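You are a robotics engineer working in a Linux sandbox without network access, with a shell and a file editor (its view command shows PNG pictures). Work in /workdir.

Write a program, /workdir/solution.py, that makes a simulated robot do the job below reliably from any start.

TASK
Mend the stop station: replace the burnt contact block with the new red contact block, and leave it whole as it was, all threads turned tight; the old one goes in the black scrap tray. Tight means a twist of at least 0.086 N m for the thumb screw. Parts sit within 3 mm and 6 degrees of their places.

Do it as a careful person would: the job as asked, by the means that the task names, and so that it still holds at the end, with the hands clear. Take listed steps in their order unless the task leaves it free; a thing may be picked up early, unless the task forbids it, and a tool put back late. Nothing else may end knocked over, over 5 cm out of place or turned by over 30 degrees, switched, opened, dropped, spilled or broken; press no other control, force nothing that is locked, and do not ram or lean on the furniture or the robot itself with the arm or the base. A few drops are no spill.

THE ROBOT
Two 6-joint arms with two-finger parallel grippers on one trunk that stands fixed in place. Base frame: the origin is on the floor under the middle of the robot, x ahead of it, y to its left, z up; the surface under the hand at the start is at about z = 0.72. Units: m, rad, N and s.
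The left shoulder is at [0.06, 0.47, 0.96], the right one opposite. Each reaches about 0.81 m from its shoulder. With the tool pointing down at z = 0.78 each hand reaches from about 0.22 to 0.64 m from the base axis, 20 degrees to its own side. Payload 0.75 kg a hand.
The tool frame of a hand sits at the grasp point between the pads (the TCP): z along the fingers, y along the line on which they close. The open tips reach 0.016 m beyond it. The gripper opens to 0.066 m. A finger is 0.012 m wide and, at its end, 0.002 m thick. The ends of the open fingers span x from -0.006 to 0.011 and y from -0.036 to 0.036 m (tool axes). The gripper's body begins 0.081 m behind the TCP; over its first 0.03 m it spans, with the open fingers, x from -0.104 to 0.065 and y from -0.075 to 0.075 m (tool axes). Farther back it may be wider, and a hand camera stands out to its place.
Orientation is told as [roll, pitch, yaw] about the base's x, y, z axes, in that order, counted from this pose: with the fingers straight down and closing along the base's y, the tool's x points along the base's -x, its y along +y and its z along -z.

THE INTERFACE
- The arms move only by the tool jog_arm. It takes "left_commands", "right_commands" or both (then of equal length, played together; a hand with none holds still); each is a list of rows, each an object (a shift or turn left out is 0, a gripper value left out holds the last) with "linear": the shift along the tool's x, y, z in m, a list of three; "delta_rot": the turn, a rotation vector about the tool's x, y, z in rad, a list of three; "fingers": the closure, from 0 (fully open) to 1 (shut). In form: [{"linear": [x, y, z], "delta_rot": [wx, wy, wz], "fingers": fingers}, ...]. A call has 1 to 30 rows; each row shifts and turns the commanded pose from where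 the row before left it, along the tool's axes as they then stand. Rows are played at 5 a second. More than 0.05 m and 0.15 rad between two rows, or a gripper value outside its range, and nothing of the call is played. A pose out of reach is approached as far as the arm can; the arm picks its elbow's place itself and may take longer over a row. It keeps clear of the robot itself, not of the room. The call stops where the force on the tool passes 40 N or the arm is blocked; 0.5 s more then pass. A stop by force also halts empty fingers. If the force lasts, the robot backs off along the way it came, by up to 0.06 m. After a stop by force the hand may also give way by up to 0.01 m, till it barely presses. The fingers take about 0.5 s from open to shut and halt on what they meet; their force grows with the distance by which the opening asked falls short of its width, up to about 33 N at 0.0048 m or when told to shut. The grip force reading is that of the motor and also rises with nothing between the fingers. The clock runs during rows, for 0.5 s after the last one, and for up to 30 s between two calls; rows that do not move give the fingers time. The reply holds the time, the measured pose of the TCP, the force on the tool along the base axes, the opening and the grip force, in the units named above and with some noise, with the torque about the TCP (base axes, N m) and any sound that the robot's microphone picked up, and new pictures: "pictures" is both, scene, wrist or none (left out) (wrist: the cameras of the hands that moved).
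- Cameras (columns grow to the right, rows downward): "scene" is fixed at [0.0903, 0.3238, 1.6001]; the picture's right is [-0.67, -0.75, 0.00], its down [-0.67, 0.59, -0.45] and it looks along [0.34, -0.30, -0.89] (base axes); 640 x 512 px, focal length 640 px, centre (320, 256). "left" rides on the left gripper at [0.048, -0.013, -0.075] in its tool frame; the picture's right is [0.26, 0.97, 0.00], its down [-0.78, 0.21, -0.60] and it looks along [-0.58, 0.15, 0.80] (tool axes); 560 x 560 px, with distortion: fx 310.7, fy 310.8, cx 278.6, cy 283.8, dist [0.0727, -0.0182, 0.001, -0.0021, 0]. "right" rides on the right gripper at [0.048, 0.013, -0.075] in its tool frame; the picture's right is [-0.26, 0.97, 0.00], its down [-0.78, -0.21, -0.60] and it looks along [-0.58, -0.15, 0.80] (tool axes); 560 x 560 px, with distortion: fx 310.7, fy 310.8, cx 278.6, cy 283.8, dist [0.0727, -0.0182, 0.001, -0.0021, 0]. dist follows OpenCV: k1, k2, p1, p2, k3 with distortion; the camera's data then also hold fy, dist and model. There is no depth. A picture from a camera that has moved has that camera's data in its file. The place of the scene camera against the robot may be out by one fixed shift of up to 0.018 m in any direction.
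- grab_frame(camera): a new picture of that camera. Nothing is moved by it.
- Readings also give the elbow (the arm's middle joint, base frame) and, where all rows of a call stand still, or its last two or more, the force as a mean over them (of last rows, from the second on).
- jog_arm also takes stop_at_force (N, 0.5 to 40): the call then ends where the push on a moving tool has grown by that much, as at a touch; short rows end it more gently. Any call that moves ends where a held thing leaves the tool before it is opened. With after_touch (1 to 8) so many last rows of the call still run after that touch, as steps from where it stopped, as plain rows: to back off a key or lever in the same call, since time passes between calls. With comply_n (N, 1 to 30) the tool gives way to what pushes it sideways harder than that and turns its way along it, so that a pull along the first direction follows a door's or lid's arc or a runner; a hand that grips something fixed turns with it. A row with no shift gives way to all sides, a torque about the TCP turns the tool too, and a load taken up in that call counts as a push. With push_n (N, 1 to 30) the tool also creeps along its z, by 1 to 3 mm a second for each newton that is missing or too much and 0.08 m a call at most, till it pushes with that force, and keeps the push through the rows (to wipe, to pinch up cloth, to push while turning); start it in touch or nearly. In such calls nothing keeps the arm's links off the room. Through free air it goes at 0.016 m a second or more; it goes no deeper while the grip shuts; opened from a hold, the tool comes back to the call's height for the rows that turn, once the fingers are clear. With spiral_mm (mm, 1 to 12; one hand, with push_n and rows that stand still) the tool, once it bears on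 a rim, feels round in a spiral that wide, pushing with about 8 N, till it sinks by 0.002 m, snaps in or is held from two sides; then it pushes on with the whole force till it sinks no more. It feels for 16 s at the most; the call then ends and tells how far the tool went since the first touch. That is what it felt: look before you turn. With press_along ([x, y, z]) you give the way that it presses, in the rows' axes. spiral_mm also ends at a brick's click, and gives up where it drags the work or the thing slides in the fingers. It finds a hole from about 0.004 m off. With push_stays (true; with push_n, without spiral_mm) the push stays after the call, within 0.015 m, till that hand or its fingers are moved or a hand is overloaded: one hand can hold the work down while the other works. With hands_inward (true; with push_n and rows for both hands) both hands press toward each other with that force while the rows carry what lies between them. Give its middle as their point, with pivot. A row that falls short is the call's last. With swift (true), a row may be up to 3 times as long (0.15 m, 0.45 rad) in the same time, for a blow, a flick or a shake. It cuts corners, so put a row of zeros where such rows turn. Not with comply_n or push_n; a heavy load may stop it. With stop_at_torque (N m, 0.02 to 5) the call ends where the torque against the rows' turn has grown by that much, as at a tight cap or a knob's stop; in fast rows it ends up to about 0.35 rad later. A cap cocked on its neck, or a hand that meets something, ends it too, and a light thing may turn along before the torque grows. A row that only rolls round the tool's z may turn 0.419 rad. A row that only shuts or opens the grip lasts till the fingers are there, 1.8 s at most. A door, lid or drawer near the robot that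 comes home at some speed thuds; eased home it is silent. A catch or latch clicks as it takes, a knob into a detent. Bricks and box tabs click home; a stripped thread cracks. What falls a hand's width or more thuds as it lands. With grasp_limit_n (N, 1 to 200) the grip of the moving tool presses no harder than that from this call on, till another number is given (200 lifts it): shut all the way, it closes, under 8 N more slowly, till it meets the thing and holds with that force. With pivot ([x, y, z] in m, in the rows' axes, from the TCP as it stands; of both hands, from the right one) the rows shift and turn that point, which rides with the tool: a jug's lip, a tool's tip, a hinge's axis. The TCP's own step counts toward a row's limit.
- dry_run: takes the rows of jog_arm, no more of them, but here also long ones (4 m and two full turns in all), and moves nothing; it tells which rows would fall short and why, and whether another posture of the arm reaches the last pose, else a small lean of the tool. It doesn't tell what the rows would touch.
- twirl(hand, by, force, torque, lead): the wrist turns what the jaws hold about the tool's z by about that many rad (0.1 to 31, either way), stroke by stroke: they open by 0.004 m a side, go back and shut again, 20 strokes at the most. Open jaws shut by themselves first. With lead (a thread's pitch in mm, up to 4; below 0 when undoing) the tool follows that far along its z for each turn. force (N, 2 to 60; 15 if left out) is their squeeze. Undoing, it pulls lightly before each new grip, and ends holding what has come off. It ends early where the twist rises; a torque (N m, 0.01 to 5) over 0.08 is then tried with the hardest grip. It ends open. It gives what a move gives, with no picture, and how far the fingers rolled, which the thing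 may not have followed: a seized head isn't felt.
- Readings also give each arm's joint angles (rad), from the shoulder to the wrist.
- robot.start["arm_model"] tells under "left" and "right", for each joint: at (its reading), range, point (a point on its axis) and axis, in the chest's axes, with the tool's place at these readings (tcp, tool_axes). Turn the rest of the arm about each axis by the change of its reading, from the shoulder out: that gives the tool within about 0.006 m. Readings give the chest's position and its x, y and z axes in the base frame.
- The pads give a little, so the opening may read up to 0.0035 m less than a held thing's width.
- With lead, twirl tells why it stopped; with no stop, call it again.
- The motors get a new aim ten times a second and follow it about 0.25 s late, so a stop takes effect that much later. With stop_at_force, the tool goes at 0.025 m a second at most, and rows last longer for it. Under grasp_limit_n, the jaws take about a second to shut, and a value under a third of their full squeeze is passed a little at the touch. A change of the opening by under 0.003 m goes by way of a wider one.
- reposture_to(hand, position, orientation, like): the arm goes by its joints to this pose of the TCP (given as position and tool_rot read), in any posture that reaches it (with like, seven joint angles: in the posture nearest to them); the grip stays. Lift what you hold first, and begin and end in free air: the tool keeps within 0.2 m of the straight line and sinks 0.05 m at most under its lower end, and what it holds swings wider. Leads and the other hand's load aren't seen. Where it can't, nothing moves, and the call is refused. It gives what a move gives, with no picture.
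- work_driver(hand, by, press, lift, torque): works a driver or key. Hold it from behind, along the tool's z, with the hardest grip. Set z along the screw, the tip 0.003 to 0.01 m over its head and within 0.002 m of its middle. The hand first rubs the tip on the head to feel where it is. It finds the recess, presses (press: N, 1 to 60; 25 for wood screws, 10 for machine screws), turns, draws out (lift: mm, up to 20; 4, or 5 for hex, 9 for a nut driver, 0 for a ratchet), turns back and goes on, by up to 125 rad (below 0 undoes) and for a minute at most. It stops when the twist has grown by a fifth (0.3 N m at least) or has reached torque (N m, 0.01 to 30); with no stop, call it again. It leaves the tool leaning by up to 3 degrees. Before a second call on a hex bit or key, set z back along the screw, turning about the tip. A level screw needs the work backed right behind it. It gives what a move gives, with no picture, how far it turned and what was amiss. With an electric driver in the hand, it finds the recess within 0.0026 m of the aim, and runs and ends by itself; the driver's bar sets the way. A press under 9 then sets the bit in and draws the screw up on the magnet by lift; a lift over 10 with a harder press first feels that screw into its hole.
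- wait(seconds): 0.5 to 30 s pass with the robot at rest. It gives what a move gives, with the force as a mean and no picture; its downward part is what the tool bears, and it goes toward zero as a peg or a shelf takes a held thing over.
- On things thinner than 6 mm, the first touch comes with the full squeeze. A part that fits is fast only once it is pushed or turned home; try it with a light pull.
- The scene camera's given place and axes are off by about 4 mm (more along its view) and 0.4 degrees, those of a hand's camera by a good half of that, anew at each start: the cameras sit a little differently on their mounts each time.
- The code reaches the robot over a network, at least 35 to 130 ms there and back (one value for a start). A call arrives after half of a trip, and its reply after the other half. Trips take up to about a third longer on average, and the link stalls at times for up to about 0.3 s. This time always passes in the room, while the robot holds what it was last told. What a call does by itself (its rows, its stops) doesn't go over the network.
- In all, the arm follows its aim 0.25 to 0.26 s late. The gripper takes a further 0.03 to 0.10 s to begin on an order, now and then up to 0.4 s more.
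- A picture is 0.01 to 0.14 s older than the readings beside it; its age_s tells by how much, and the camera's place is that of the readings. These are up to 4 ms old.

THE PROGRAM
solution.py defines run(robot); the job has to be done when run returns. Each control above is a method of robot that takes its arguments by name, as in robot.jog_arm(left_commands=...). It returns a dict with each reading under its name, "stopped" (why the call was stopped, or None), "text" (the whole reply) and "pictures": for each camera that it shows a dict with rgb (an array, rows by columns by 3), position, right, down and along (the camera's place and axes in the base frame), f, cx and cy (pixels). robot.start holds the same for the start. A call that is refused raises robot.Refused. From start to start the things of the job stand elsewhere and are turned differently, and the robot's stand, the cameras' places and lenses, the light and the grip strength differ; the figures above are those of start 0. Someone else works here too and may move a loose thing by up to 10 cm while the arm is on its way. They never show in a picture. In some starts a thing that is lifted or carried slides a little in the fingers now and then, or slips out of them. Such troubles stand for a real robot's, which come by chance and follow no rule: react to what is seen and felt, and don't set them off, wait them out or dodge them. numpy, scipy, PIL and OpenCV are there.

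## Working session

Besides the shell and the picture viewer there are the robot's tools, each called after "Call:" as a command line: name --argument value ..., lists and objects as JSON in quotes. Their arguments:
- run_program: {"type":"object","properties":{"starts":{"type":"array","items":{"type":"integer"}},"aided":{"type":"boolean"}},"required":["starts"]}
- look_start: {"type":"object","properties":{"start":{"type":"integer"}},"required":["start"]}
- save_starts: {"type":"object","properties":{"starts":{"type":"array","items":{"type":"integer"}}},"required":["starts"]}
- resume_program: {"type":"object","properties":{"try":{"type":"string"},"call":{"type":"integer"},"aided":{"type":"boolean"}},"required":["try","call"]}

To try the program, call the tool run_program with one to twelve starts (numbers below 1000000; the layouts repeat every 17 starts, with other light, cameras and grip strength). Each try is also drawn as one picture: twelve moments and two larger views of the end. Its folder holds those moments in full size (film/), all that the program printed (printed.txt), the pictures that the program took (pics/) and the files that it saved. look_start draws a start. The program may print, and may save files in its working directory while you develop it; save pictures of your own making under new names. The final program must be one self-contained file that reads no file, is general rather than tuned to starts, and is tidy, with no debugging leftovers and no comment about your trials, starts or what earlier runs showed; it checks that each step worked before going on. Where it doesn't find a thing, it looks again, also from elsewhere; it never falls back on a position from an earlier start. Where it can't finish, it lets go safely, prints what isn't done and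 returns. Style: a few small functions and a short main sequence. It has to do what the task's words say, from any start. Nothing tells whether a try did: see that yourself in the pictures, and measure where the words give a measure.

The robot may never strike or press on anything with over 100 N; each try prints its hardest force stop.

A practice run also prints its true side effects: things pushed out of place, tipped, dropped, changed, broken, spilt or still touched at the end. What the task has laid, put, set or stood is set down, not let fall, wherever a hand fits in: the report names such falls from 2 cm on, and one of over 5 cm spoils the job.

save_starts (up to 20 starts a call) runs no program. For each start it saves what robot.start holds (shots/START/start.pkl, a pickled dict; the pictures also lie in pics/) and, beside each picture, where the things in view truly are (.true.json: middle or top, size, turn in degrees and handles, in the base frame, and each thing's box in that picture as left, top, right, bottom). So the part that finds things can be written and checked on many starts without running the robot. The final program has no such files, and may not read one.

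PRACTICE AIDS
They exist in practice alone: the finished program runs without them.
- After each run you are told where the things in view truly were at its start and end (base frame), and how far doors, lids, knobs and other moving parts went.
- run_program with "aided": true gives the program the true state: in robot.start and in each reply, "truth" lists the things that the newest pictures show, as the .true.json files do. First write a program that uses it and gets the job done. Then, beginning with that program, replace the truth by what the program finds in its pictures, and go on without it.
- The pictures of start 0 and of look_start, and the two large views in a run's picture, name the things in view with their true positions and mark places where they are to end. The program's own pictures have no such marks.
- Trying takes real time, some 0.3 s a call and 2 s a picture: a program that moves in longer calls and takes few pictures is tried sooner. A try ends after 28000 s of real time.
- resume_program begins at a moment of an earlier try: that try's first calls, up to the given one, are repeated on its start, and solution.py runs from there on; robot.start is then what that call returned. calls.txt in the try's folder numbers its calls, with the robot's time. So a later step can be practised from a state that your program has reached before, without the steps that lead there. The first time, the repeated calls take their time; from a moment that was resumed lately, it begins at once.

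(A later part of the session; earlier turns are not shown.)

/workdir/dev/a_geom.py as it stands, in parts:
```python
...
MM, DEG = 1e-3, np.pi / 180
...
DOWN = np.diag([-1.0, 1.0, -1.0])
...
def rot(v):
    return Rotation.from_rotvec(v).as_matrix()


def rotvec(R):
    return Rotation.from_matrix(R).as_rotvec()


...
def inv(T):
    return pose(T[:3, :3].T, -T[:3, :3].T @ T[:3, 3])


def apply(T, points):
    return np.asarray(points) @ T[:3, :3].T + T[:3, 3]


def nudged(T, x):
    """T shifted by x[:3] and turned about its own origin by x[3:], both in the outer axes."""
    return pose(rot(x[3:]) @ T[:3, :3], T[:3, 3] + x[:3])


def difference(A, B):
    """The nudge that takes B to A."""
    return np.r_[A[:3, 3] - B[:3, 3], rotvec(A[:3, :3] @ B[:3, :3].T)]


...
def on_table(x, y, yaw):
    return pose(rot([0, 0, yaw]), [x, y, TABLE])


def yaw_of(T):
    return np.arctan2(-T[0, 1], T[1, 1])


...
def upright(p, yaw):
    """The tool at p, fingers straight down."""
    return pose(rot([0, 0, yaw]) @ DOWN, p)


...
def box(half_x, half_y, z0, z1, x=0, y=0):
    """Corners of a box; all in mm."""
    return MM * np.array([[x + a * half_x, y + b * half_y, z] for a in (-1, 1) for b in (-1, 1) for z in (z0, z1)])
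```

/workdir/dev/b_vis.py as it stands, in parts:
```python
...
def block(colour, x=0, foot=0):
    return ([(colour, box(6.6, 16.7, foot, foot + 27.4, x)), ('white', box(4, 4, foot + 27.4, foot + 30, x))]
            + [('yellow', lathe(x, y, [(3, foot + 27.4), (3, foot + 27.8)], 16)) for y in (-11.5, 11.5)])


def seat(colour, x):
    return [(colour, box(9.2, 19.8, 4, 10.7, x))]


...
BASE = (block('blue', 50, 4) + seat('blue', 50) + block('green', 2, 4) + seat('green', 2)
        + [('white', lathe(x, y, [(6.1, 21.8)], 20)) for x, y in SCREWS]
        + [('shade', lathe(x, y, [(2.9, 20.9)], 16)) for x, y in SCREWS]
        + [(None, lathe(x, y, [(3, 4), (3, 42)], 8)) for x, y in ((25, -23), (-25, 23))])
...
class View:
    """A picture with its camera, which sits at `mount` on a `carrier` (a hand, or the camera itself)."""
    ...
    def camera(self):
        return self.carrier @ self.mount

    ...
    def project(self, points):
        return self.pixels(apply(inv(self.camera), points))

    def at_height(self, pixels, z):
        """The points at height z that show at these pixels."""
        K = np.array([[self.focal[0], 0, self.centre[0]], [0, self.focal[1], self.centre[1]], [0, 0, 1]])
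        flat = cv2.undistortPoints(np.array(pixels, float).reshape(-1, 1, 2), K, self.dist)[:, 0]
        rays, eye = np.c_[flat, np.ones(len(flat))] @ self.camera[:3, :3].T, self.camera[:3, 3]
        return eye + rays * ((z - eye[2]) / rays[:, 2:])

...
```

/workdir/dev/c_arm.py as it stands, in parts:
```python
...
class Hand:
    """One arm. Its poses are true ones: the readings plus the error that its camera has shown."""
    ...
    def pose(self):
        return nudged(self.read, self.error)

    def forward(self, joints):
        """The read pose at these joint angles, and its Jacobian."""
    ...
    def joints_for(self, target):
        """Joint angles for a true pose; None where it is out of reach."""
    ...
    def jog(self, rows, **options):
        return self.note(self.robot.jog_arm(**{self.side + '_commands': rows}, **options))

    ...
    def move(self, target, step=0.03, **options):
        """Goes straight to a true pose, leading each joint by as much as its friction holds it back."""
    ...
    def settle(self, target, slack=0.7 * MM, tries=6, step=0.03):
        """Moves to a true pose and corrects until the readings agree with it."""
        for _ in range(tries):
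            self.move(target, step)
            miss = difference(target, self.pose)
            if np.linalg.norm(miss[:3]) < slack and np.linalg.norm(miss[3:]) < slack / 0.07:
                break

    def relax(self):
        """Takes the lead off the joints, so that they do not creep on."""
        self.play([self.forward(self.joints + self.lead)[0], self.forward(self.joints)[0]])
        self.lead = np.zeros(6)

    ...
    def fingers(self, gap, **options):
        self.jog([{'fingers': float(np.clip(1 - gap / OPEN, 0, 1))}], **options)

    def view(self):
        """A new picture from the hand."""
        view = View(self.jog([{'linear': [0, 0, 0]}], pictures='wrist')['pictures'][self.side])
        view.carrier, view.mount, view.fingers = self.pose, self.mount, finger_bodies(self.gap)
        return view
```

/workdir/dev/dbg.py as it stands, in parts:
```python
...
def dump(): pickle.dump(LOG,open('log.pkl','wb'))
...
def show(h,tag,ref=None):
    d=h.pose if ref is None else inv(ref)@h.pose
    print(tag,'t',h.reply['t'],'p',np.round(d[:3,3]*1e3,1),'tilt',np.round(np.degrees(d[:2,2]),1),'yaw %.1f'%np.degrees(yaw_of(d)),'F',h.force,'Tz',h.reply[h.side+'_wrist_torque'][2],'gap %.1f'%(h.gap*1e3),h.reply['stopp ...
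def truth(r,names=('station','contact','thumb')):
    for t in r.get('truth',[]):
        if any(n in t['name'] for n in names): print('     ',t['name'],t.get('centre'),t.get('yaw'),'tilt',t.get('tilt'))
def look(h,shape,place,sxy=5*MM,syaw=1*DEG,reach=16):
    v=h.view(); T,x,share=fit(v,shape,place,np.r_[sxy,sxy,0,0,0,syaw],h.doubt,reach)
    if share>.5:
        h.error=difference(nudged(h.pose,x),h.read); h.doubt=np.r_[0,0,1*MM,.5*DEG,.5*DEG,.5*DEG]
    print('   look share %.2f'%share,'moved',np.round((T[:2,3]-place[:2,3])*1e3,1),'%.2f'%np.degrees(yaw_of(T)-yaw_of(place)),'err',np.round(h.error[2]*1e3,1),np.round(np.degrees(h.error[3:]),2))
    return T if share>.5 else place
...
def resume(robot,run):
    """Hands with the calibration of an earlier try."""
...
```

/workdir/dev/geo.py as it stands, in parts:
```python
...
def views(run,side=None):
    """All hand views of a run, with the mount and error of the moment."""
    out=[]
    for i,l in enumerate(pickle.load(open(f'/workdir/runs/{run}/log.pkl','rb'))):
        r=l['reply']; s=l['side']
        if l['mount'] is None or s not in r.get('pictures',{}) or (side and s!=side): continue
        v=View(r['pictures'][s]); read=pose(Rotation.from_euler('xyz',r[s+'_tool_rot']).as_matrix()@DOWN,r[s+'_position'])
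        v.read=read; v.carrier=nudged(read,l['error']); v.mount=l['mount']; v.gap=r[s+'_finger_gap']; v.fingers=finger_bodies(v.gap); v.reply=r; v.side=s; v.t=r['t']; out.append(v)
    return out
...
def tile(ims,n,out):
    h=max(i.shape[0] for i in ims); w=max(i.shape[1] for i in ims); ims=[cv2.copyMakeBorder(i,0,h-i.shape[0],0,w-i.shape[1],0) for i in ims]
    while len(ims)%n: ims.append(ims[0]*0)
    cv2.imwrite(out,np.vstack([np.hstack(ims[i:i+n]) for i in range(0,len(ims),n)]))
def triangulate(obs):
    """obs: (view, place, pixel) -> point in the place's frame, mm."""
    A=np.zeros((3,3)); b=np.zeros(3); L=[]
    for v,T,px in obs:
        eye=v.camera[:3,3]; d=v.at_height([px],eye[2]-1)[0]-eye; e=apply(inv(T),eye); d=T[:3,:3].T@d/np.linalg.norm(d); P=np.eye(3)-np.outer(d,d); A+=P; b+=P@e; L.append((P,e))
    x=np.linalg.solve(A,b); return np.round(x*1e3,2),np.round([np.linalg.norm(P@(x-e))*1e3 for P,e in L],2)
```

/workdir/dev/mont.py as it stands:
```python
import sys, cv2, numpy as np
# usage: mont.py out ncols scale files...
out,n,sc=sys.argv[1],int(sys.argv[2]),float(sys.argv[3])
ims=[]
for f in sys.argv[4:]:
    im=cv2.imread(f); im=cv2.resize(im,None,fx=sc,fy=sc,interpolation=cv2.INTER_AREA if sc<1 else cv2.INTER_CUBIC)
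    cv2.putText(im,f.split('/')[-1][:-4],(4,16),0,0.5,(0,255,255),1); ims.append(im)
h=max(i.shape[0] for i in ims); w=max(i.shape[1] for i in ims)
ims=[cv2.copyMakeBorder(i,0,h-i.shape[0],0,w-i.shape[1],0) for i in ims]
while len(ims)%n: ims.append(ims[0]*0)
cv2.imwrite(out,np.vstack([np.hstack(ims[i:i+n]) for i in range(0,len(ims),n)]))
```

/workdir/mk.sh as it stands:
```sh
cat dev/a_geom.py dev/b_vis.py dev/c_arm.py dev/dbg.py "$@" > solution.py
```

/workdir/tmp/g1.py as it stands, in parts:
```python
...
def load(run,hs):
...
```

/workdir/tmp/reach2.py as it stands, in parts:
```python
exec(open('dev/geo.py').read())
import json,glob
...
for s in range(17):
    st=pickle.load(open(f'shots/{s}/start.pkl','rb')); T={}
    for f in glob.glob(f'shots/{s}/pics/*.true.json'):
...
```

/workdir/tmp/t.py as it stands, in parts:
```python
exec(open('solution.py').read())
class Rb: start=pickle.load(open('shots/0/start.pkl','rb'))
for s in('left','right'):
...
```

View /workdir/tmp/m.png

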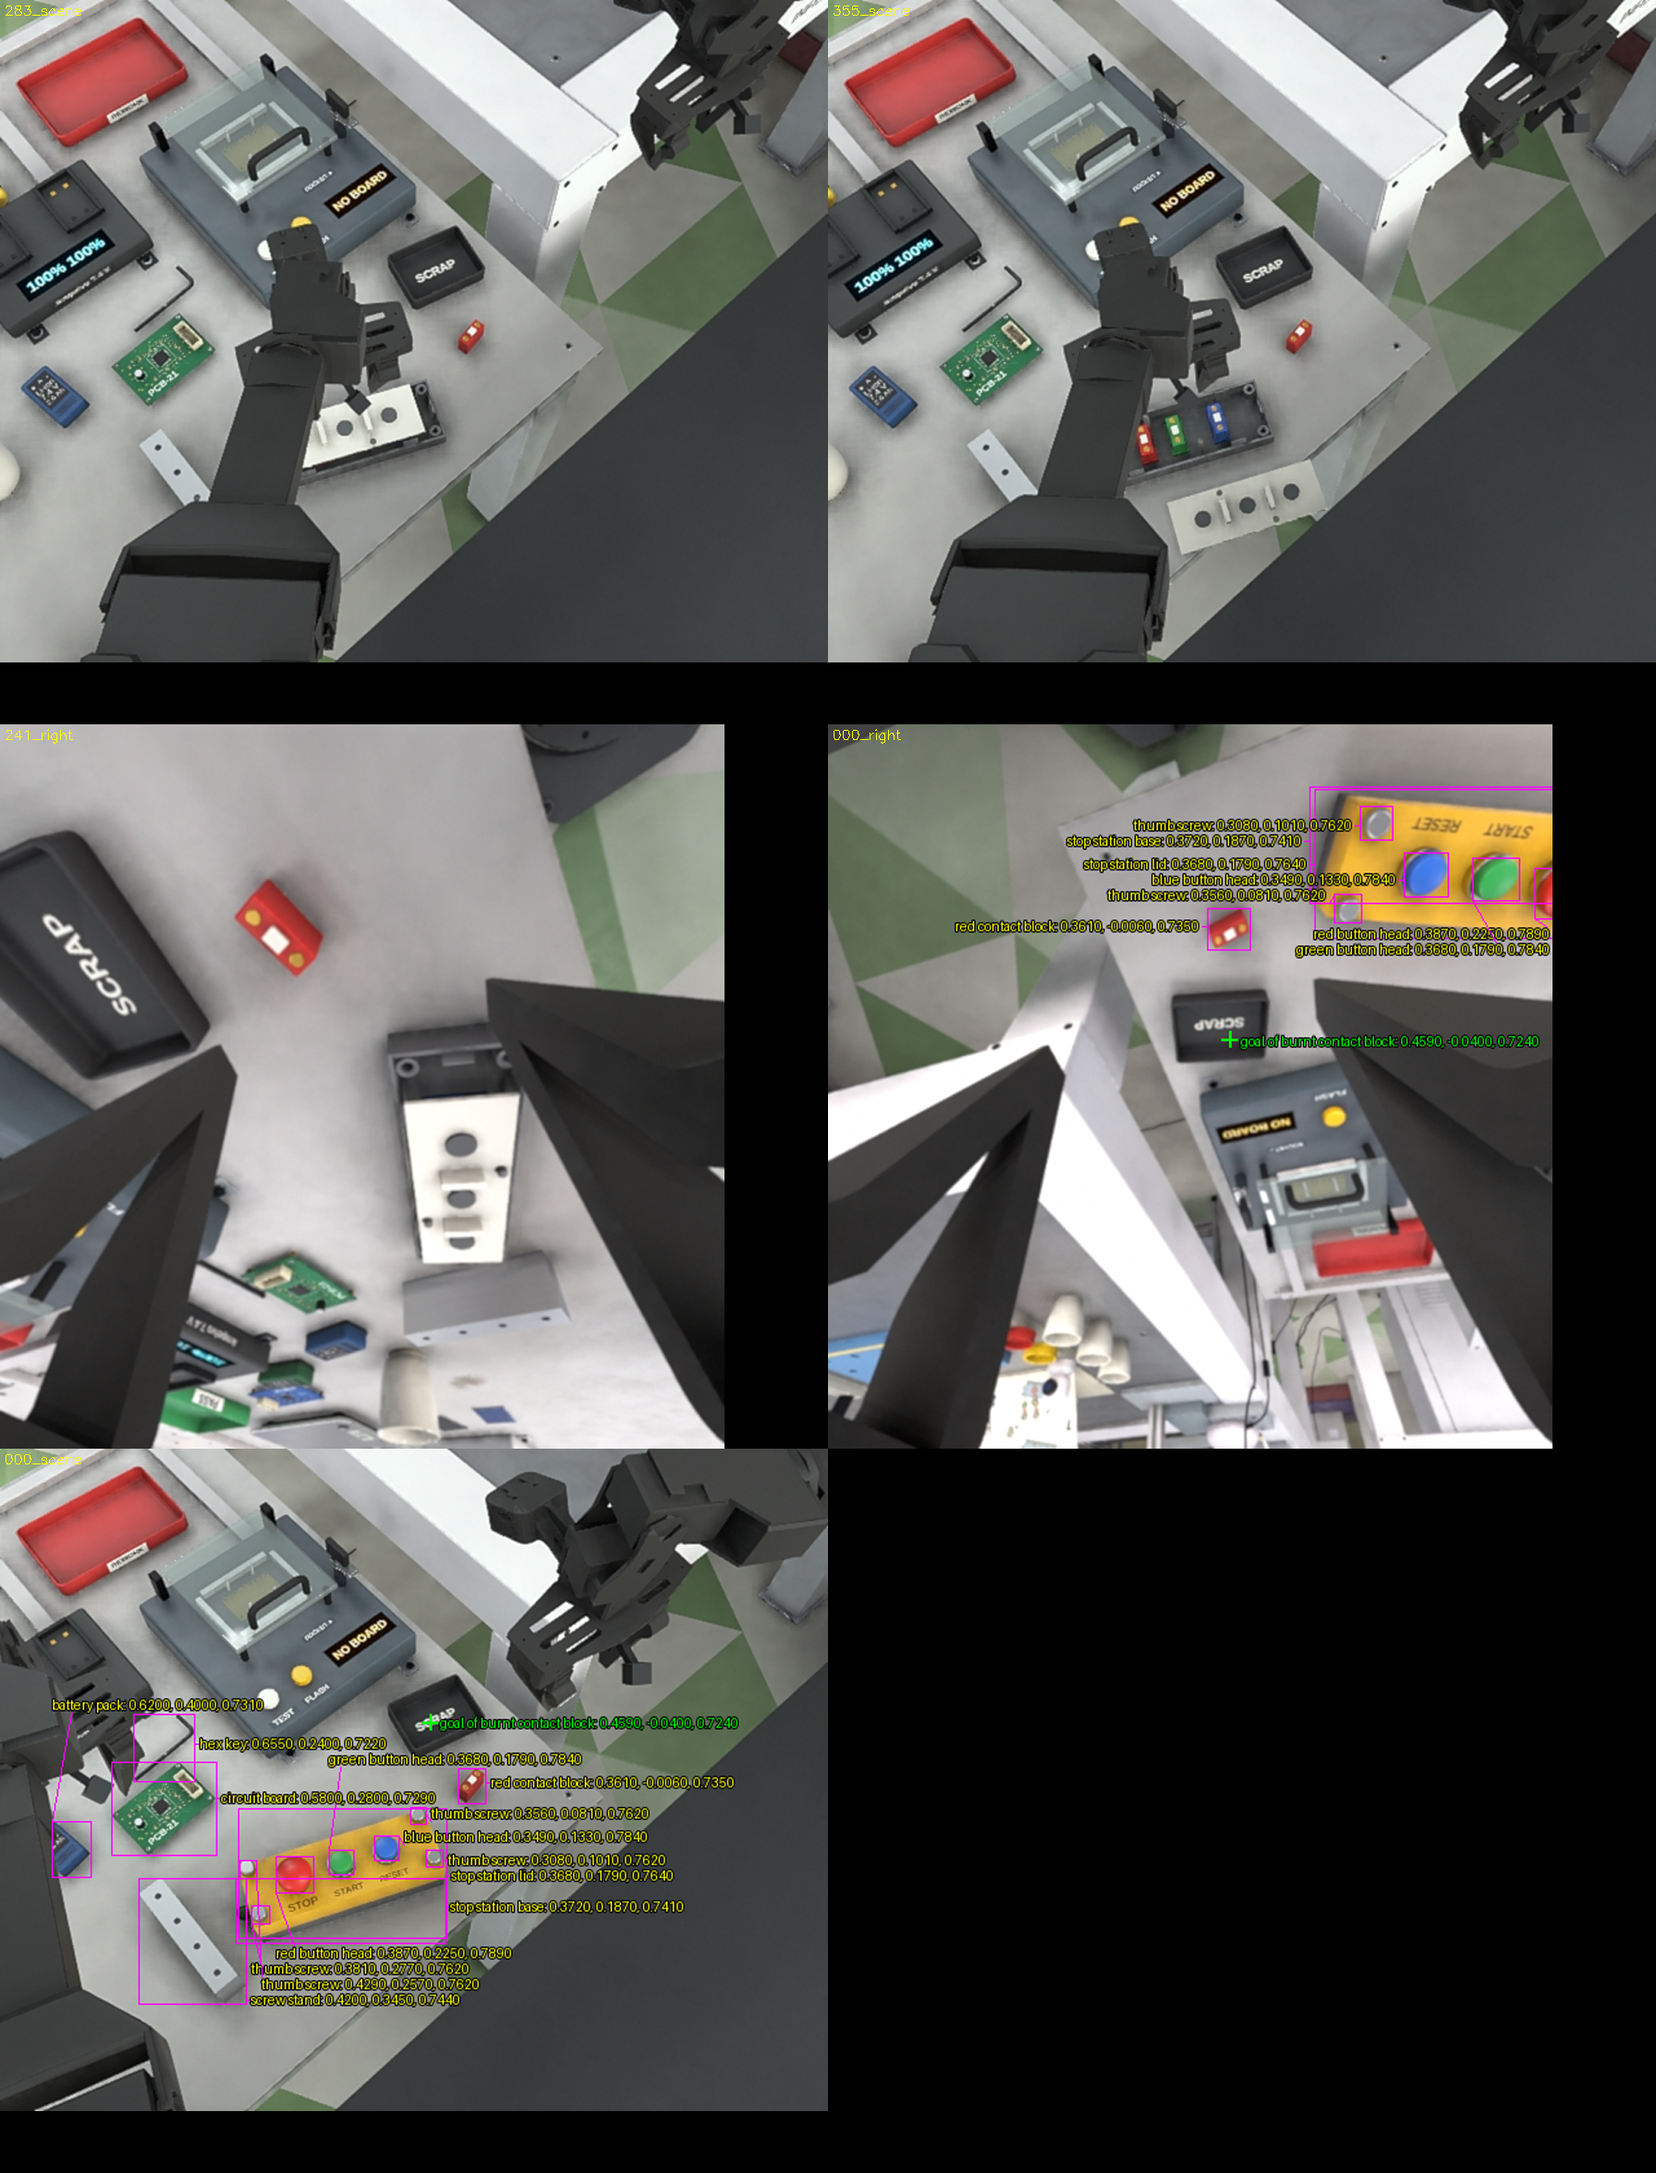

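```bash
cd /workdir && cat > tmp/p3.py <<'E'
exec(open('dev/geo.py').read())
st=pickle.load(open('shots/0/start.pkl','rb')); sc=View(st['pictures']['scene']); r=View(st['pictures']['right'])
print(sc.at_height([(466,270.5),(263,446),(320,126),(439,267.5)],.72))
I=np.eye(4)
print(triangulate([(sc,I,(434,139.4)),(r,I,(168,250))]))
print(triangulate([(sc,I,(441,141)),(r,I,(185.5,233))]))
print(triangulate([(sc,I,(475,113)),(r,I,(130,249))]))
for z in(.8,.85,.9): print(z,sc.at_height([(434,139.4),(280,0),(478,106)],z))
# top-down maps of all layouts
ims=[]
for s in range(17):
    v=View(pickle.load(open(f'shots/{s}/start.pkl','rb'))['pictures']['scene'])
    X,Y=np.meshgrid(np.arange(.8,.1,-.002),np.arange(.75,-.45,-.002),indexing='ij'); px=v.project(np.stack([X,Y,X*0+.72],-1).reshape(-1,3)).reshape(*X.shape,2).astype(np.float32)
    im=cv2.remap(v.rgb[...,::-1].astype(np.uint8),px[...,0],px[...,1],cv2.INTER_LINEAR)
    for x in np.arange(.2,.8,.1): cv2.line(im,(0,int((.8-x)/.002)),(8,int((.8-x)/.002)),(0,255,255))
    for y in np.arange(-.4,.75,.1): cv2.line(im,(int((.75-y)/.002),0),(int((.75-y)/.002),16 if abs(y)<.01 else 8),(0,255,255))
    cv2.putText(im,str(s),(10,30),0,.8,(0,255,255),2); ims.append(im)
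tile(ims,3,'tmp/m.png')
E
python tmp/p3.py
```

```text
[[ 0.2555 -0.1225  0.72  ]
 [ 0.2606  0.274   0.72  ]
 [ 0.6089 -0.1401  0.72  ]
 [ 0.2865 -0.0956  0.72  ]]
(array([ 452.26, -271.42,  693.02]), array([17.63, 17.63]))
(array([324.51, -98.95, 965.5 ]), array([22.27, 22.27]))
(array([ 251.08,  -15.85, 1145.15]), array([24.08, 24.08]))
0.8 [[ 0.4252 -0.2118  0.8   ]
 [ 0.8147 -0.2299  0.8   ]
 [ 0.4239 -0.3116  0.8   ]]
0.85 [[ 0.4043 -0.1784  0.85  ]
 [ 0.7695 -0.1953  0.85  ]
 [ 0.403  -0.2719  0.85  ]]
0.9 [[ 0.3833 -0.1449  0.9   ]
 [ 0.7242 -0.1607  0.9   ]
 [ 0.3822 -0.2322  0.9   ]]
```

View /workdir/tmp/m.png

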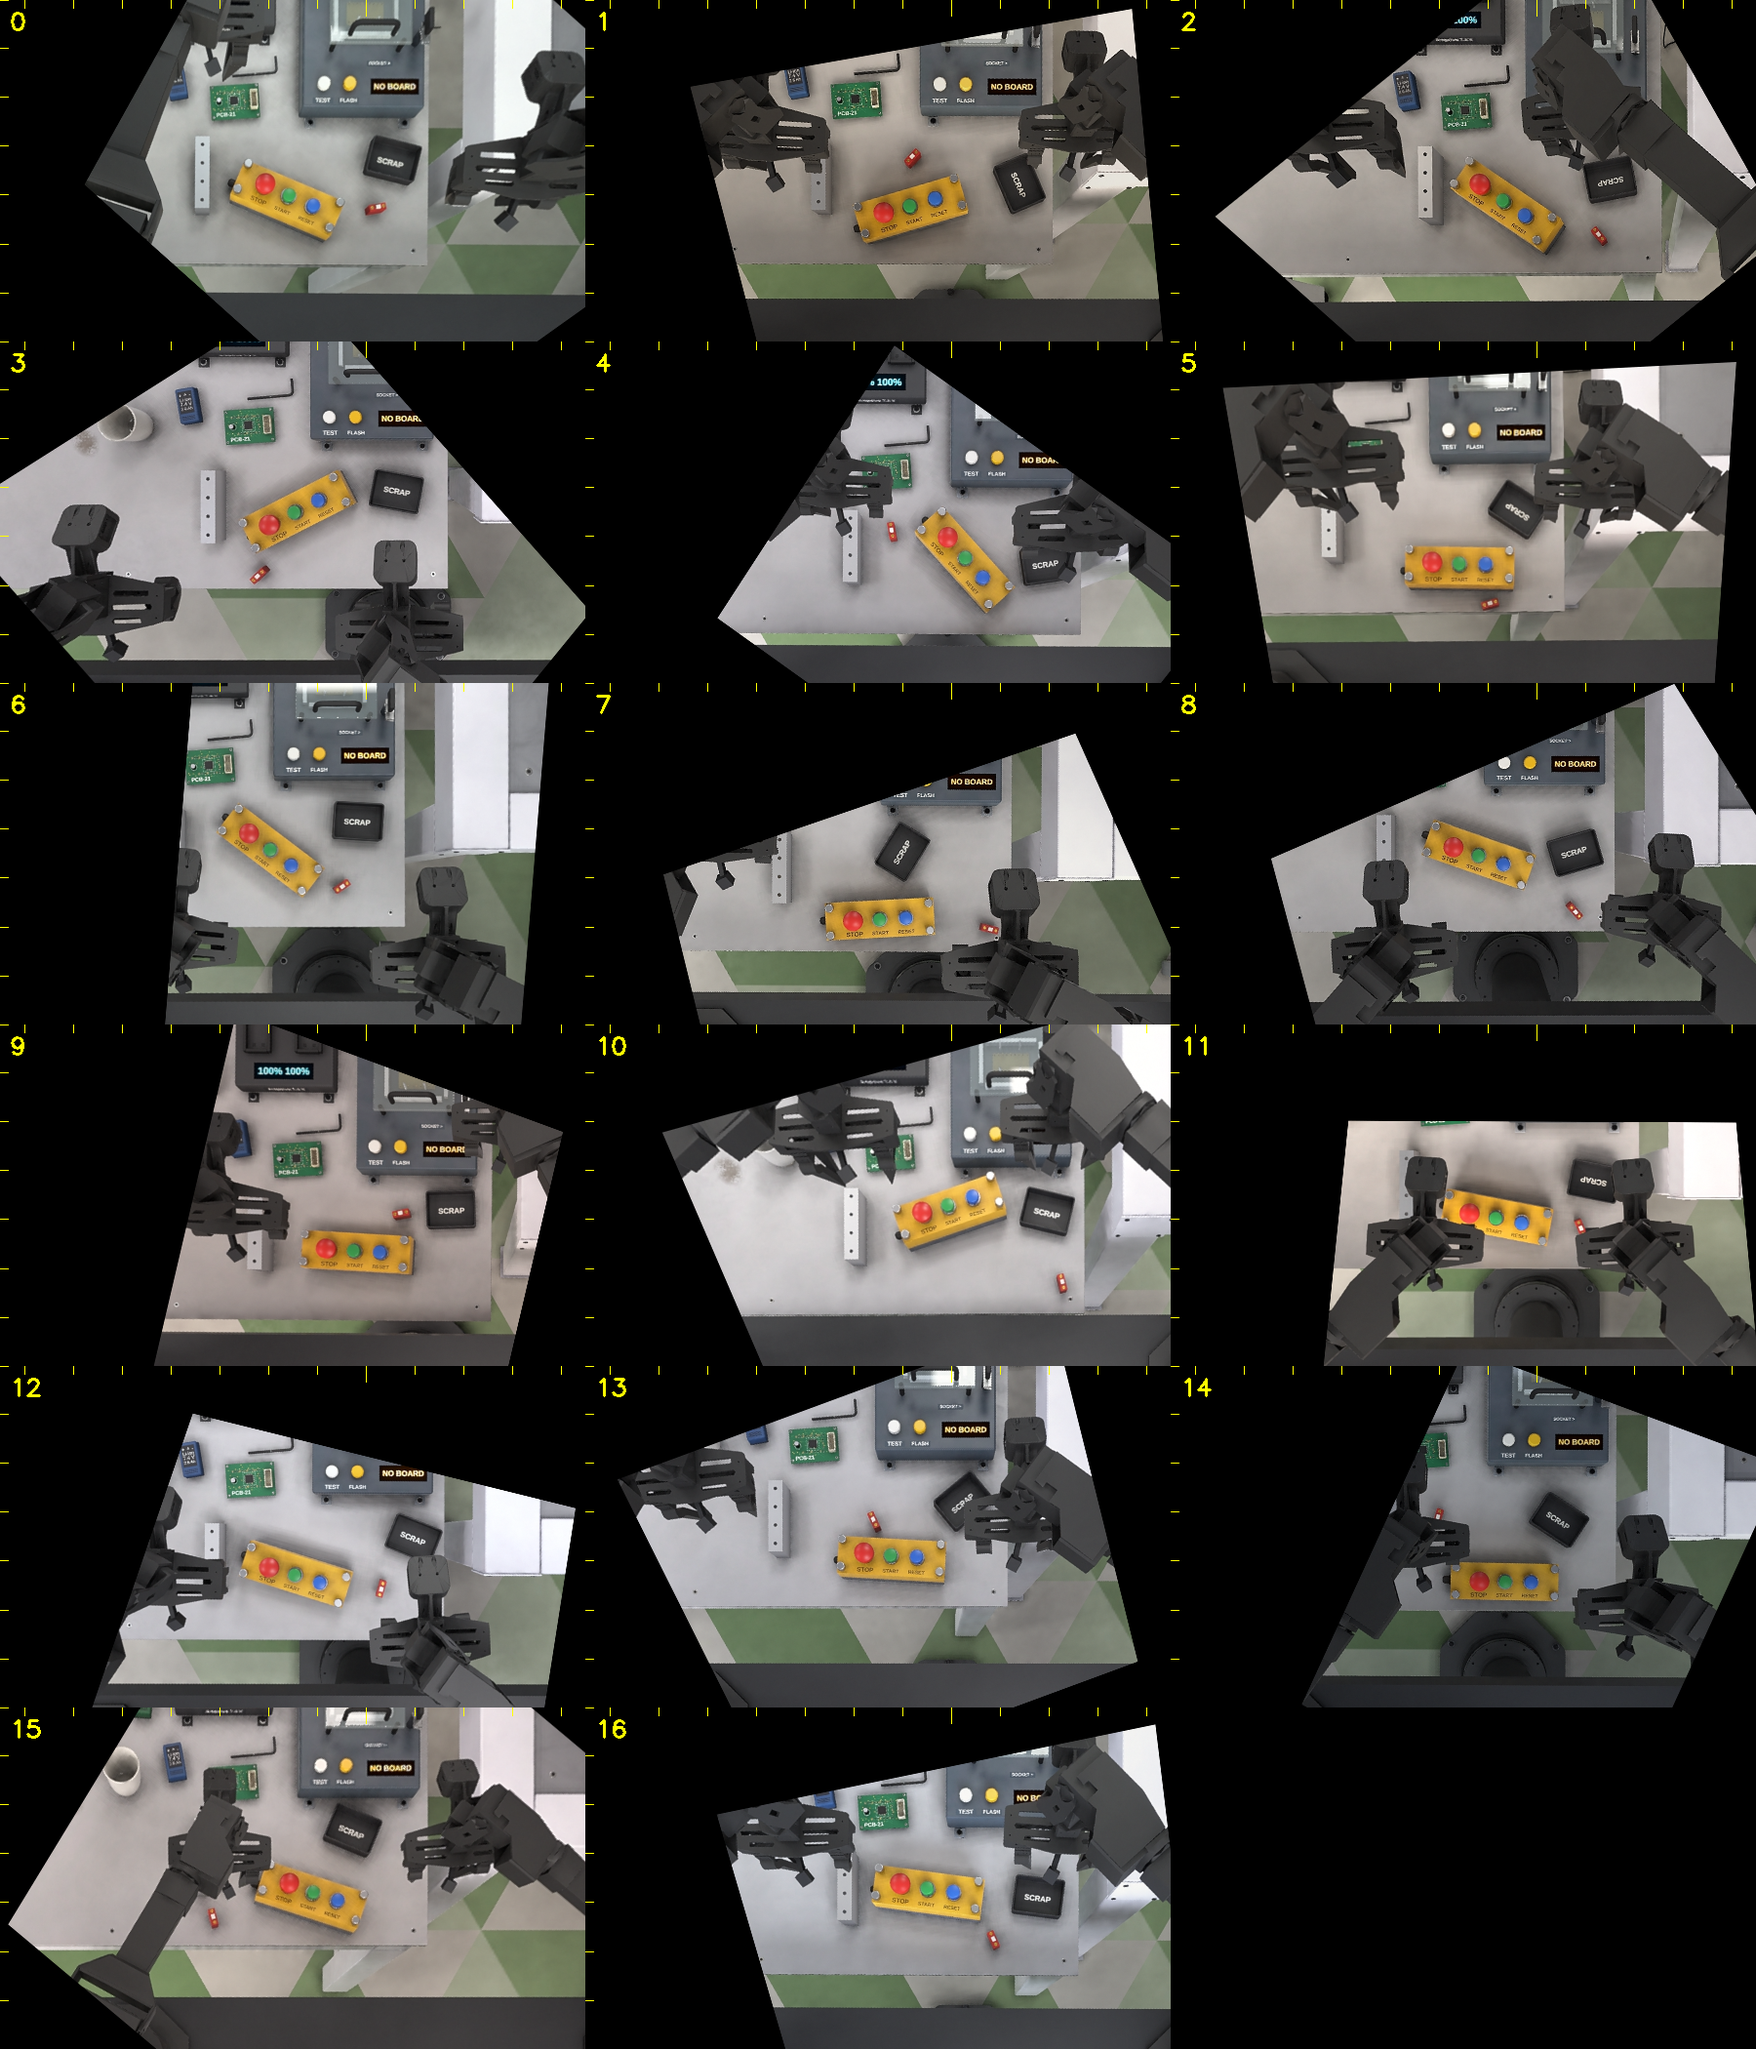

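```bash
cd /workdir && cat > tmp/p4.py <<'E'
exec(open('dev/geo.py').read())
stand={0:(.42,.345),6:(.47,.395),8:(.47,.295),7:(.42,.345),1:(.42,.245),12:(.42,.295),10:(.37,.195)}
pts={6:(455,862-691),7:(1050-592,888-691),1:(1103-592,175),12:(490,1590-1381),10:(1128-592,1228-1036)}
obs=[]
for s,(u,w) in pts.items():
    v=View(pickle.load(open(f'shots/{s}/start.pkl','rb'))['pictures']['scene']); k=1800/1776*.002
    px=v.project([[.8-w*k,.75-u*k,.72]])[0]; obs.append((v,pose(p=[*stand[s],0]),px)); print(s,v.camera[:3,3])
v=View(pickle.load(open(f'shots/0/start.pkl','rb'))['pictures']['scene']); obs.append((v,pose(p=[*stand[0],0]),(434,139.4)))
print(triangulate(obs))
class Rb: start=pickle.load(open(f'shots/0/start.pkl','rb'))
R=Hand(Rb,'right'); print(R.limits, R.points, R.home[:3,3])
for z in(.034,.06,.1,.15):
  for lean in (0,10,20,30,40,45,50,60):
    d=.3
    while R.joints_for(pose(rot([0,-lean*DEG,0])@DOWN,[.06+d,-.47,.72+z])) is not None or d<.55: d+=.005
    print(z,lean,round(d-.005,3),end=' | ')
  print()
E
python tmp/p4.py
```

```text
6 [0.3896 0.1715 1.6382]
7 [0.3741 0.1081 1.6696]
1 [ 0.1677 -0.0119  1.6482]
12 [ 0.466  -0.0012  1.6541]
10 [ 0.0434 -0.1414  1.6393]
(array([ -28.04, -489.4 ,  892.7 ]), array([12.43, 17.81,  9.46,  4.1 ,  5.35,  7.7 ]))
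[[-3.0543  3.0543]
 [-1.8151  1.2217]
 [ 0.0349  3.1067]
 [-3.0543  3.0543]
 [-1.8326  2.1991]
 [-3.0543  3.0543]] [[ 0.06   -0.4702  0.9122]
 [ 0.06   -0.4702  0.9602]
 [ 0.1506 -0.2964  1.195 ]
 [ 0.2421 -0.1211  1.2253]
 [ 0.2878 -0.0335  1.2405]
 [ 0.2868 -0.0351  1.1358]] [ 0.2861 -0.0366  1.0408]
0.034 0 0.59 | 0.034 10 0.625 | 0.034 20 0.66 | 0.034 30 0.685 | 0.034 40 0.705 | 0.034 45 0.715 | 0.034 50 0.72 | 0.034 60 0.725 | 
0.06 0 0.595 | 0.06 10 0.63 | 0.06 20 0.665 | 0.06 30 0.69 | 0.06 40 0.715 | 0.06 45 0.725 | 0.06 50 0.73 | 0.06 60 0.74 | 
0.1 0 0.6 | 0.1 10 0.635 | 0.1 20 0.665 | 0.1 30 0.7 | 0.1 40 0.725 | 0.1 45 0.735 | 0.1 50 0.745 | 0.1 60 0.755 | 
0.15 0 0.59 | 0.15 10 0.625 | 0.15 20 0.66 | 0.15 30 0.695 | 0.15 40 0.725 | 0.15 45 0.74 | 0.15 50 0.75 | 0.15 60 0.77 | 
```

```bash
cd /workdir && cat >> dev/dbg.py <<'E'
def leaning(h,p,lean):
    out=p-h.shoulder; az=np.arctan2(out[1],out[0])
    return pose(rot([0,0,az])@rot([0,-lean,0])@DOWN,p)
def tip_at(T,tip=(7.5,0,16.4)): return T@pose(p=-np.array(tip)*MM)
def dry(h,target):
    T=inv(h.forward(h.joints+h.lead)[0])@nudged(target,-h.error)
    r=h.robot.dry_run(**{h.side+'_commands':[{'linear':T[:3,3].tolist(),'delta_rot':rotvec(T[:3,:3]).tolist()}]}); print('dry',r['text'][:400])
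E
cat > dev/e10.py <<'E'
def run(robot):
  try:
    L,R=resume(robot,'012_start0')
    S=on_table(.363,.181,-114*DEG)
    at=lambda x,y,z,a=0: upright(apply(S,np.array([x,y,z])*MM),yaw_of(S)+a)
    A=np.pi/2; SH=BASE+block('red',-33,4)+seat('red',-33)+seat('red',-67)+[(None,box(7,17,4,34,-67))]
    L.settle(at(-67,3,80,A),1.5*MM); S=look(L,SH,S); L.fingers(.023)
    L.settle(at(-67,3,56,A)); S=look(L,SH,S)
    L.settle(at(-67,3,33,A),step=.005); L.relax(); S=look(L,SH,S); show(L,'at',S)
    Q=S
    rp=lambda x,z,lean=45: tip_at(leaning(R,apply(Q,np.array([x,0,z])*MM),lean*DEG))
    R.move(rp(160,150,20)); Q=look(R,SH,Q,8*MM,3*DEG,30); R.settle(rp(110,90,35),2*MM); Q=look(R,SH,Q); R.fingers(0)
    R.settle(rp(60,50),2*MM); Q=look(R,SH,Q); R.settle(rp(50,39)); Q=look(R,SH,Q); show(R,'R',Q); print(np.round(difference(Q,S)*1e3,1))
    for x in (30,10,-10,-30): dry(R,rp(x,39))
    for z in (35,32,29,26):
        R.move(rp(50,z),step=.003); R.view(); print('tip',np.round(apply(inv(Q)@R.pose,[.0075,0,.0164])*1e3,1),R.force); truth(R.reply,['base'])
    L.jog([{'fingers':1}],grasp_limit_n=200,pictures='scene'); show(L,'shut',S)
    for z in (35,37,39,41,43,45,48,51,55):
        L.move(at(-67,3,z,A),step=.002); show(L,'up',S); L.view(); truth(L.reply,['burnt','base']); print('      R',L.reply['right_ft_force'],L.reply['right_position'])
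  finally: dump()
E
sh mk.sh dev/e10.py
```

```text
(no output)
```

Call:
resume_program --try "012_start0" --call 314 --aided true

```text
start 0: the program ran to its end; ended at 634 s after 65 calls; force stops 0; side effects: station block blue is still touched; station block burnt is still touched; picture: runs/014_start0/film.png
truly, at the start (base frame, m): stop station base middle [0.372, 0.187, 0.741], turned -113.0 degrees; stop station lid middle [0.368, 0.179, 0.764], turned -113.0 degrees; red contact block middle [0.361, -0.006, 0.735], turned -170.0 degrees; red button head middle [0.387, 0.225, 0.789], turned -113.0 degrees; green button head middle [0.368, 0.179, 0.784], turned -113.0 degrees; blue button head middle [0.349, 0.133, 0.784], turned -113.0 degrees; thumb screw middle [0.381, 0.277, 0.762], turned -113.0 degrees; thumb screw middle [0.429, 0.257, 0.762], turned -113.0 degrees; thumb screw middle [0.308, 0.101, 0.762], turned -113.0 degrees; thumb screw middle [0.356, 0.081, 0.762], turned -113.0 degrees; black scrap tray top [0.459, -0.04, 0.724], turned -104.0 degrees; screw stand middle [0.42, 0.345, 0.744], turned -90.0 degrees; circuit board middle [0.58, 0.28, 0.729], turned -86.0 degrees; small white cup middle [0.58, 0.5, 0.759], turned -90.0 degrees; battery pack middle [0.62, 0.4, 0.731], turned -80.0 degrees; hex key middle [0.655, 0.24, 0.722], turned -85.0 degrees
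truly, at the end (base frame, m): stop station base middle [0.363, 0.189, 0.741], turned -113.0 degrees; white shield plate middle [0.252, 0.171, 0.727], turned -114.0 degrees; stop station lid middle [0.309, 0.444, 0.742], turned -91.0 degrees; red contact block middle [0.372, 0.211, 0.739], turned -113.0 degrees; green contact block middle [0.358, 0.179, 0.739], turned -113.0 degrees; blue contact block middle [0.34, 0.134, 0.739], turned -112.0 degrees; red button head middle [0.31, 0.494, 0.767], turned -91.0 degrees; green button head middle [0.309, 0.444, 0.762], turned -91.0 degrees; blue button head middle [0.309, 0.394, 0.762], turned -91.0 degrees; thumb screw middle [0.285, 0.54, 0.75], turned 61.0 degrees; thumb screw middle [0.336, 0.539, 0.75], turned 65.0 degrees; thumb screw middle [0.283, 0.35, 0.75], turned 65.0 degrees; thumb screw middle [0.333, 0.349, 0.75], turned 60.0 degrees; burnt contact block middle [0.389, 0.243, 0.761], turned -114.0 degrees; black scrap tray top [0.459, -0.04, 0.724], turned -104.0 degrees; screw stand middle [0.42, 0.345, 0.744], turned -90.0 degrees
truly, parts that move: test button slides from 0 (shut) to 4 (open) mm: -0 at the start, -0 to -0 on the way, -0 at the end; flash button slides from 0 (shut) to 4 (open) mm: -0 at the start, -0 to -0 on the way, -0 at the end
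2 -0.2] yaw 89.9 F [-0.4  0.6 -0.3] Tz -0.03 gap 12.6  
up t 617.2 p [-65.9   3.8  33.4] tilt [-0.1 -0.2] yaw 89.9 F [ 7.6 -5.6 -6.3] Tz -0.07 gap 12.6  
      stop station base [0.366, 0.188, 0.741] -114.0 tilt 0
      burnt contact block [0.389, 0.241, 0.739] -114.0 tilt 0
      R [-2.5, -6.9, 8.8] [0.3575, 0.1222, 0.7673]
up t 619.4 p [-65.2  -0.4  33.5] tilt [ 0.2 -0.4] yaw 90.9 F [ 11.3 -10.5 -12.9] Tz 0.18 gap 12.6  
      stop station base [0.362, 0.189, 0.741] -112.0 tilt 0
      burnt contact block [0.384, 0.243, 0.739] -112.0 tilt 0
      R [-3.5, -5.3, 8.4] [0.3559, 0.1232, 0.7667]
up t 621.8 p [-65.1  -1.3  36.7] tilt [-0.1 -0.6] yaw 89.3 F [ 1.1 -3.8 -9.6] Tz 0.15 gap 12.6  ['heard: pop']
      stop station base [0.362, 0.189, 0.741] -112.0 tilt 0
      burnt contact block [0.385, 0.244, 0.744] -114.0 tilt 0
      R [-1.6, -4.5, 8.4] [0.356, 0.1232, 0.7666]
up t 623.8 p [-67.8   1.7  40.8] tilt [ 0.  -0.1] yaw 89.9 F [ 0.6 -0.7 -5.6] Tz 0.03 gap 12.6  
      stop station base [0.363, 0.189, 0.741] -113.0 tilt 0
      burnt contact block [0.391, 0.245, 0.747] -113.0 tilt 1
      R [-1.4, -3.4, 8.3] [0.3561, 0.1232, 0.7665]
up t 625.8 p [-67.9   4.9  43.4] tilt [0.  0.5] yaw 90.1 F [-1.4  1.2 -7.7] Tz 0.08 gap 12.6  
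      stop station base [0.363, 0.189, 0.741] -113.0 tilt 0
      burnt contact block [0.392, 0.242, 0.749] -113.0 tilt 1
      R [-1.6, -3.8, 8.5] [0.3561, 0.1233, 0.7665]
up t 627.9 p [-66.7   2.8  44.7] tilt [ 0.2 -0.2] yaw 90.2 F [ 1.5 -1.6 -6.5] Tz -0.07 gap 12.6  
      stop station base [0.363, 0.189, 0.741] -113.0 tilt 0
      burnt contact block [0.389, 0.243, 0.75] -113.0 tilt 0
      R [-1.9, -2.3, 9.3] [0.3561, 0.1233, 0.7665]
up t 629.9 p [-67.    3.3  49.3] tilt [ 0.2 -0.1] yaw 90.1 F [ 5.2 -3.4 -7. ] Tz 0.05 gap 12.6  
      stop station base [0.363, 0.189, 0.741] -113.0 tilt 0
      burnt contact block [0.39, 0.243, 0.755] -113.0 tilt 0
      R [-2.3, -2.8, 8.1] [0.3562, 0.1233, 0.7664]
up t 631.7 p [-67.    3.9  53.5] tilt [-0.1  0.3] yaw 89.9 F [ 8.5 -5.2 -7.3] Tz 0.06 gap 12.6  
      stop station base [0.363, 0.189, 0.741] -113.0 tilt 0
      burnt contact block [0.39, 0.243, 0.759] -113.0 tilt 1
      R [-0.8, -2.3, 8.1] [0.3562, 0.1234, 0.7664]
up t 633.7 p [-66.5   2.6  55.6] tilt [ 0.  -0.2] yaw 89.7 F [ 0.6 -1.  -6.9] Tz -0.01 gap 12.6  
      stop station base [0.363, 0.189, 0.741] -113.0 tilt 0
      burnt contact block [0.389, 0.243, 0.761] -114.0 tilt 0
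      R [-1.1, -2.4, 9.1] [0.3562, 0.1234, 0.7664]
```

```bash
cd /workdir && head -36 runs/014_start0/printed.txt | cut -c1-330; P=runs/014_start0/pics; ls $P/*.png | tr '\n' ' '; python dev/mont.py tmp/m.png 3 1 $(ls $P/*scene.png | tail -1) $(ls $P/*right.png | sed -n '2p;4p;8p') $(ls $P/*left.png | sed -n '4p;12p'); tail -1 runs/014_start0/calls.txt
```

```text
   look share 0.82 moved [-0.4  0.3] 0.21 err -0.5 [ 1.89 -0.78 -0.28]
   look share 0.72 moved [ 0.3 -0. ] 0.06 err -0.7 [ 1.66 -0.67 -0.29]
   look share 0.86 moved [0.1 0.3] -0.04 err -1.0 [ 1.83 -0.73 -0.28]
at t 585.6 p [-66.    2.6  32.9] tilt [-0.3 -0.2] yaw 89.9 F [-2.4  1.9 -0.8] Tz -0.03 gap 22.9  
   look share 0.68 moved [ 3.4 -8.2] 1.84 err 1.4 [ 1.62 -3.04  1.19]
   look share 0.71 moved [ 6.5 -2. ] -0.54 err 2.2 [ 1.71 -2.4   1.45]
   look share 0.78 moved [ 5.8 -1.5] -0.46 err 3.0 [ 1.99 -1.73  1.61]
   look share 0.79 moved [-0.2  0.2] -0.02 err 3.1 [ 2.02 -1.78  1.61]
R t 605.4 p [56.8 -0.1 56.4] tilt [-40.3   2.5] yaw 176.1 F [ 2.6  6.5 -7.6] Tz 0.08 gap 0.0  
[ 15.5 -11.6   0.    0.    0.   14.3]
dry every row is in reach
dry every row is in reach
dry every row is in reach
dry right hand would fall short: row 1 (row 1: joint 2 at its end (1 is at the shoulder); short by 0.01 m and 0.0 rad; no clear posture reaches the last pose from here; it does with the tool turned by [0.471, -0.244, 0.0] rad about the base axes)
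tip [47.8  0.8 42.5] [ -5.8 -11.3   3.6]
      stop station base [0.366, 0.189, 0.741] -114.0 tilt 0
tip [48.6  0.4 35.6] [ -6.9 -11.9   4.9]
      stop station base [0.366, 0.189, 0.741] -114.0 tilt 0
tip [46.7  0.9 35.6] [ 0.  -1.2  8.4]
      stop station base [0.366, 0.189, 0.741] -114.0 tilt 0
tip [45.2 -0.5 34.4] [ 0.1 -1.7  7.7]
      stop station base [0.366, 0.189, 0.741] -114.0 tilt 0
shut t 616.0 p [-65.9   3.7  33.4] tilt [-0.2 -0.2] yaw 89.9 F [-0.4  0.6 -0.3] Tz -0.03 gap 12.6  
up t 617.2 p [-65.9   3.8  33.4] tilt [-0.1 -0.2] yaw 89.9 F [ 7.6 -5.6 -6.3] Tz -0.07 gap 12.6  
      stop station base [0.366, 0.188, 0.741] -114.0 tilt 0
      burnt contact block [0.389, 0.241, 0.739] -114.0 tilt 0
      R [-2.5, -6.9, 8.8] [0.3575, 0.1222, 0.7673]
up t 619.4 p [-65.2  -0.4  33.5] tilt [ 0.2 -0.4] yaw 90.9 F [ 11.3 -10.5 -12.9] Tz 0.18 gap 12.6  
      stop station base [0.362, 0.189, 0.741] -112.0 tilt 0
      burnt contact block [0.384, 0.243, 0.739] -112.0 tilt 0
      R [-3.5, -5.3, 8.4] [0.3559, 0.1232, 0.7667]
up t 621.8 p [-65.1  -1.3  36.7] tilt [-0.1 -0.6] yaw 89.3 F [ 1.1 -3.8 -9.6] Tz 0.15 gap 12.6  ['heard: pop']
      stop station base [0.362, 0.189, 0.741] -112.0 tilt 0
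      burnt contact block [0.385, 0.244, 0.744] -114.0 tilt 0
      R [-1.6, -4.5, 8.4] [0.356, 0.1232, 0.7666]
up t 623.8 p [-67.8   1.7  40.8] tilt [ 0.  -0.1] yaw 89.9 F [ 0.6 -0.7 -5.6] Tz 0.03 gap 12.6  
runs/014_start0/pics/358_left.png runs/014_start0/pics/358_scene.png runs/014_start0/pics/361_left.png runs/014_start0/pics/369_left.png runs/014_start0/pics/374_left.png runs/014_start0/pics/376_right.png runs/014_start0/pics/382_right.png runs/014_start0/pics/387_right.png runs/014_start0/pics/393_right.png runs/014_start0/pics/399_right.png runs/014_start0/pics/401_right.png runs/014_start0/pics/403_right.png runs/014_start0/pics/405_right.png runs/014_start0/pics/406_scene.png runs/014_start0/pics/408_left.png runs/014_start0/pics/410_left.png runs/014_start0/pics/412_left.png runs/014_start0/pics/414_left.png runs/014_start0/pics/416_left.png runs/014_start0/pics/418_left.png runs/014_start0/pics/420_left.png runs/014_start0/pics/422_left.png runs/014_start0/pics/424_left.png 379 634.5 s jog_arm
```

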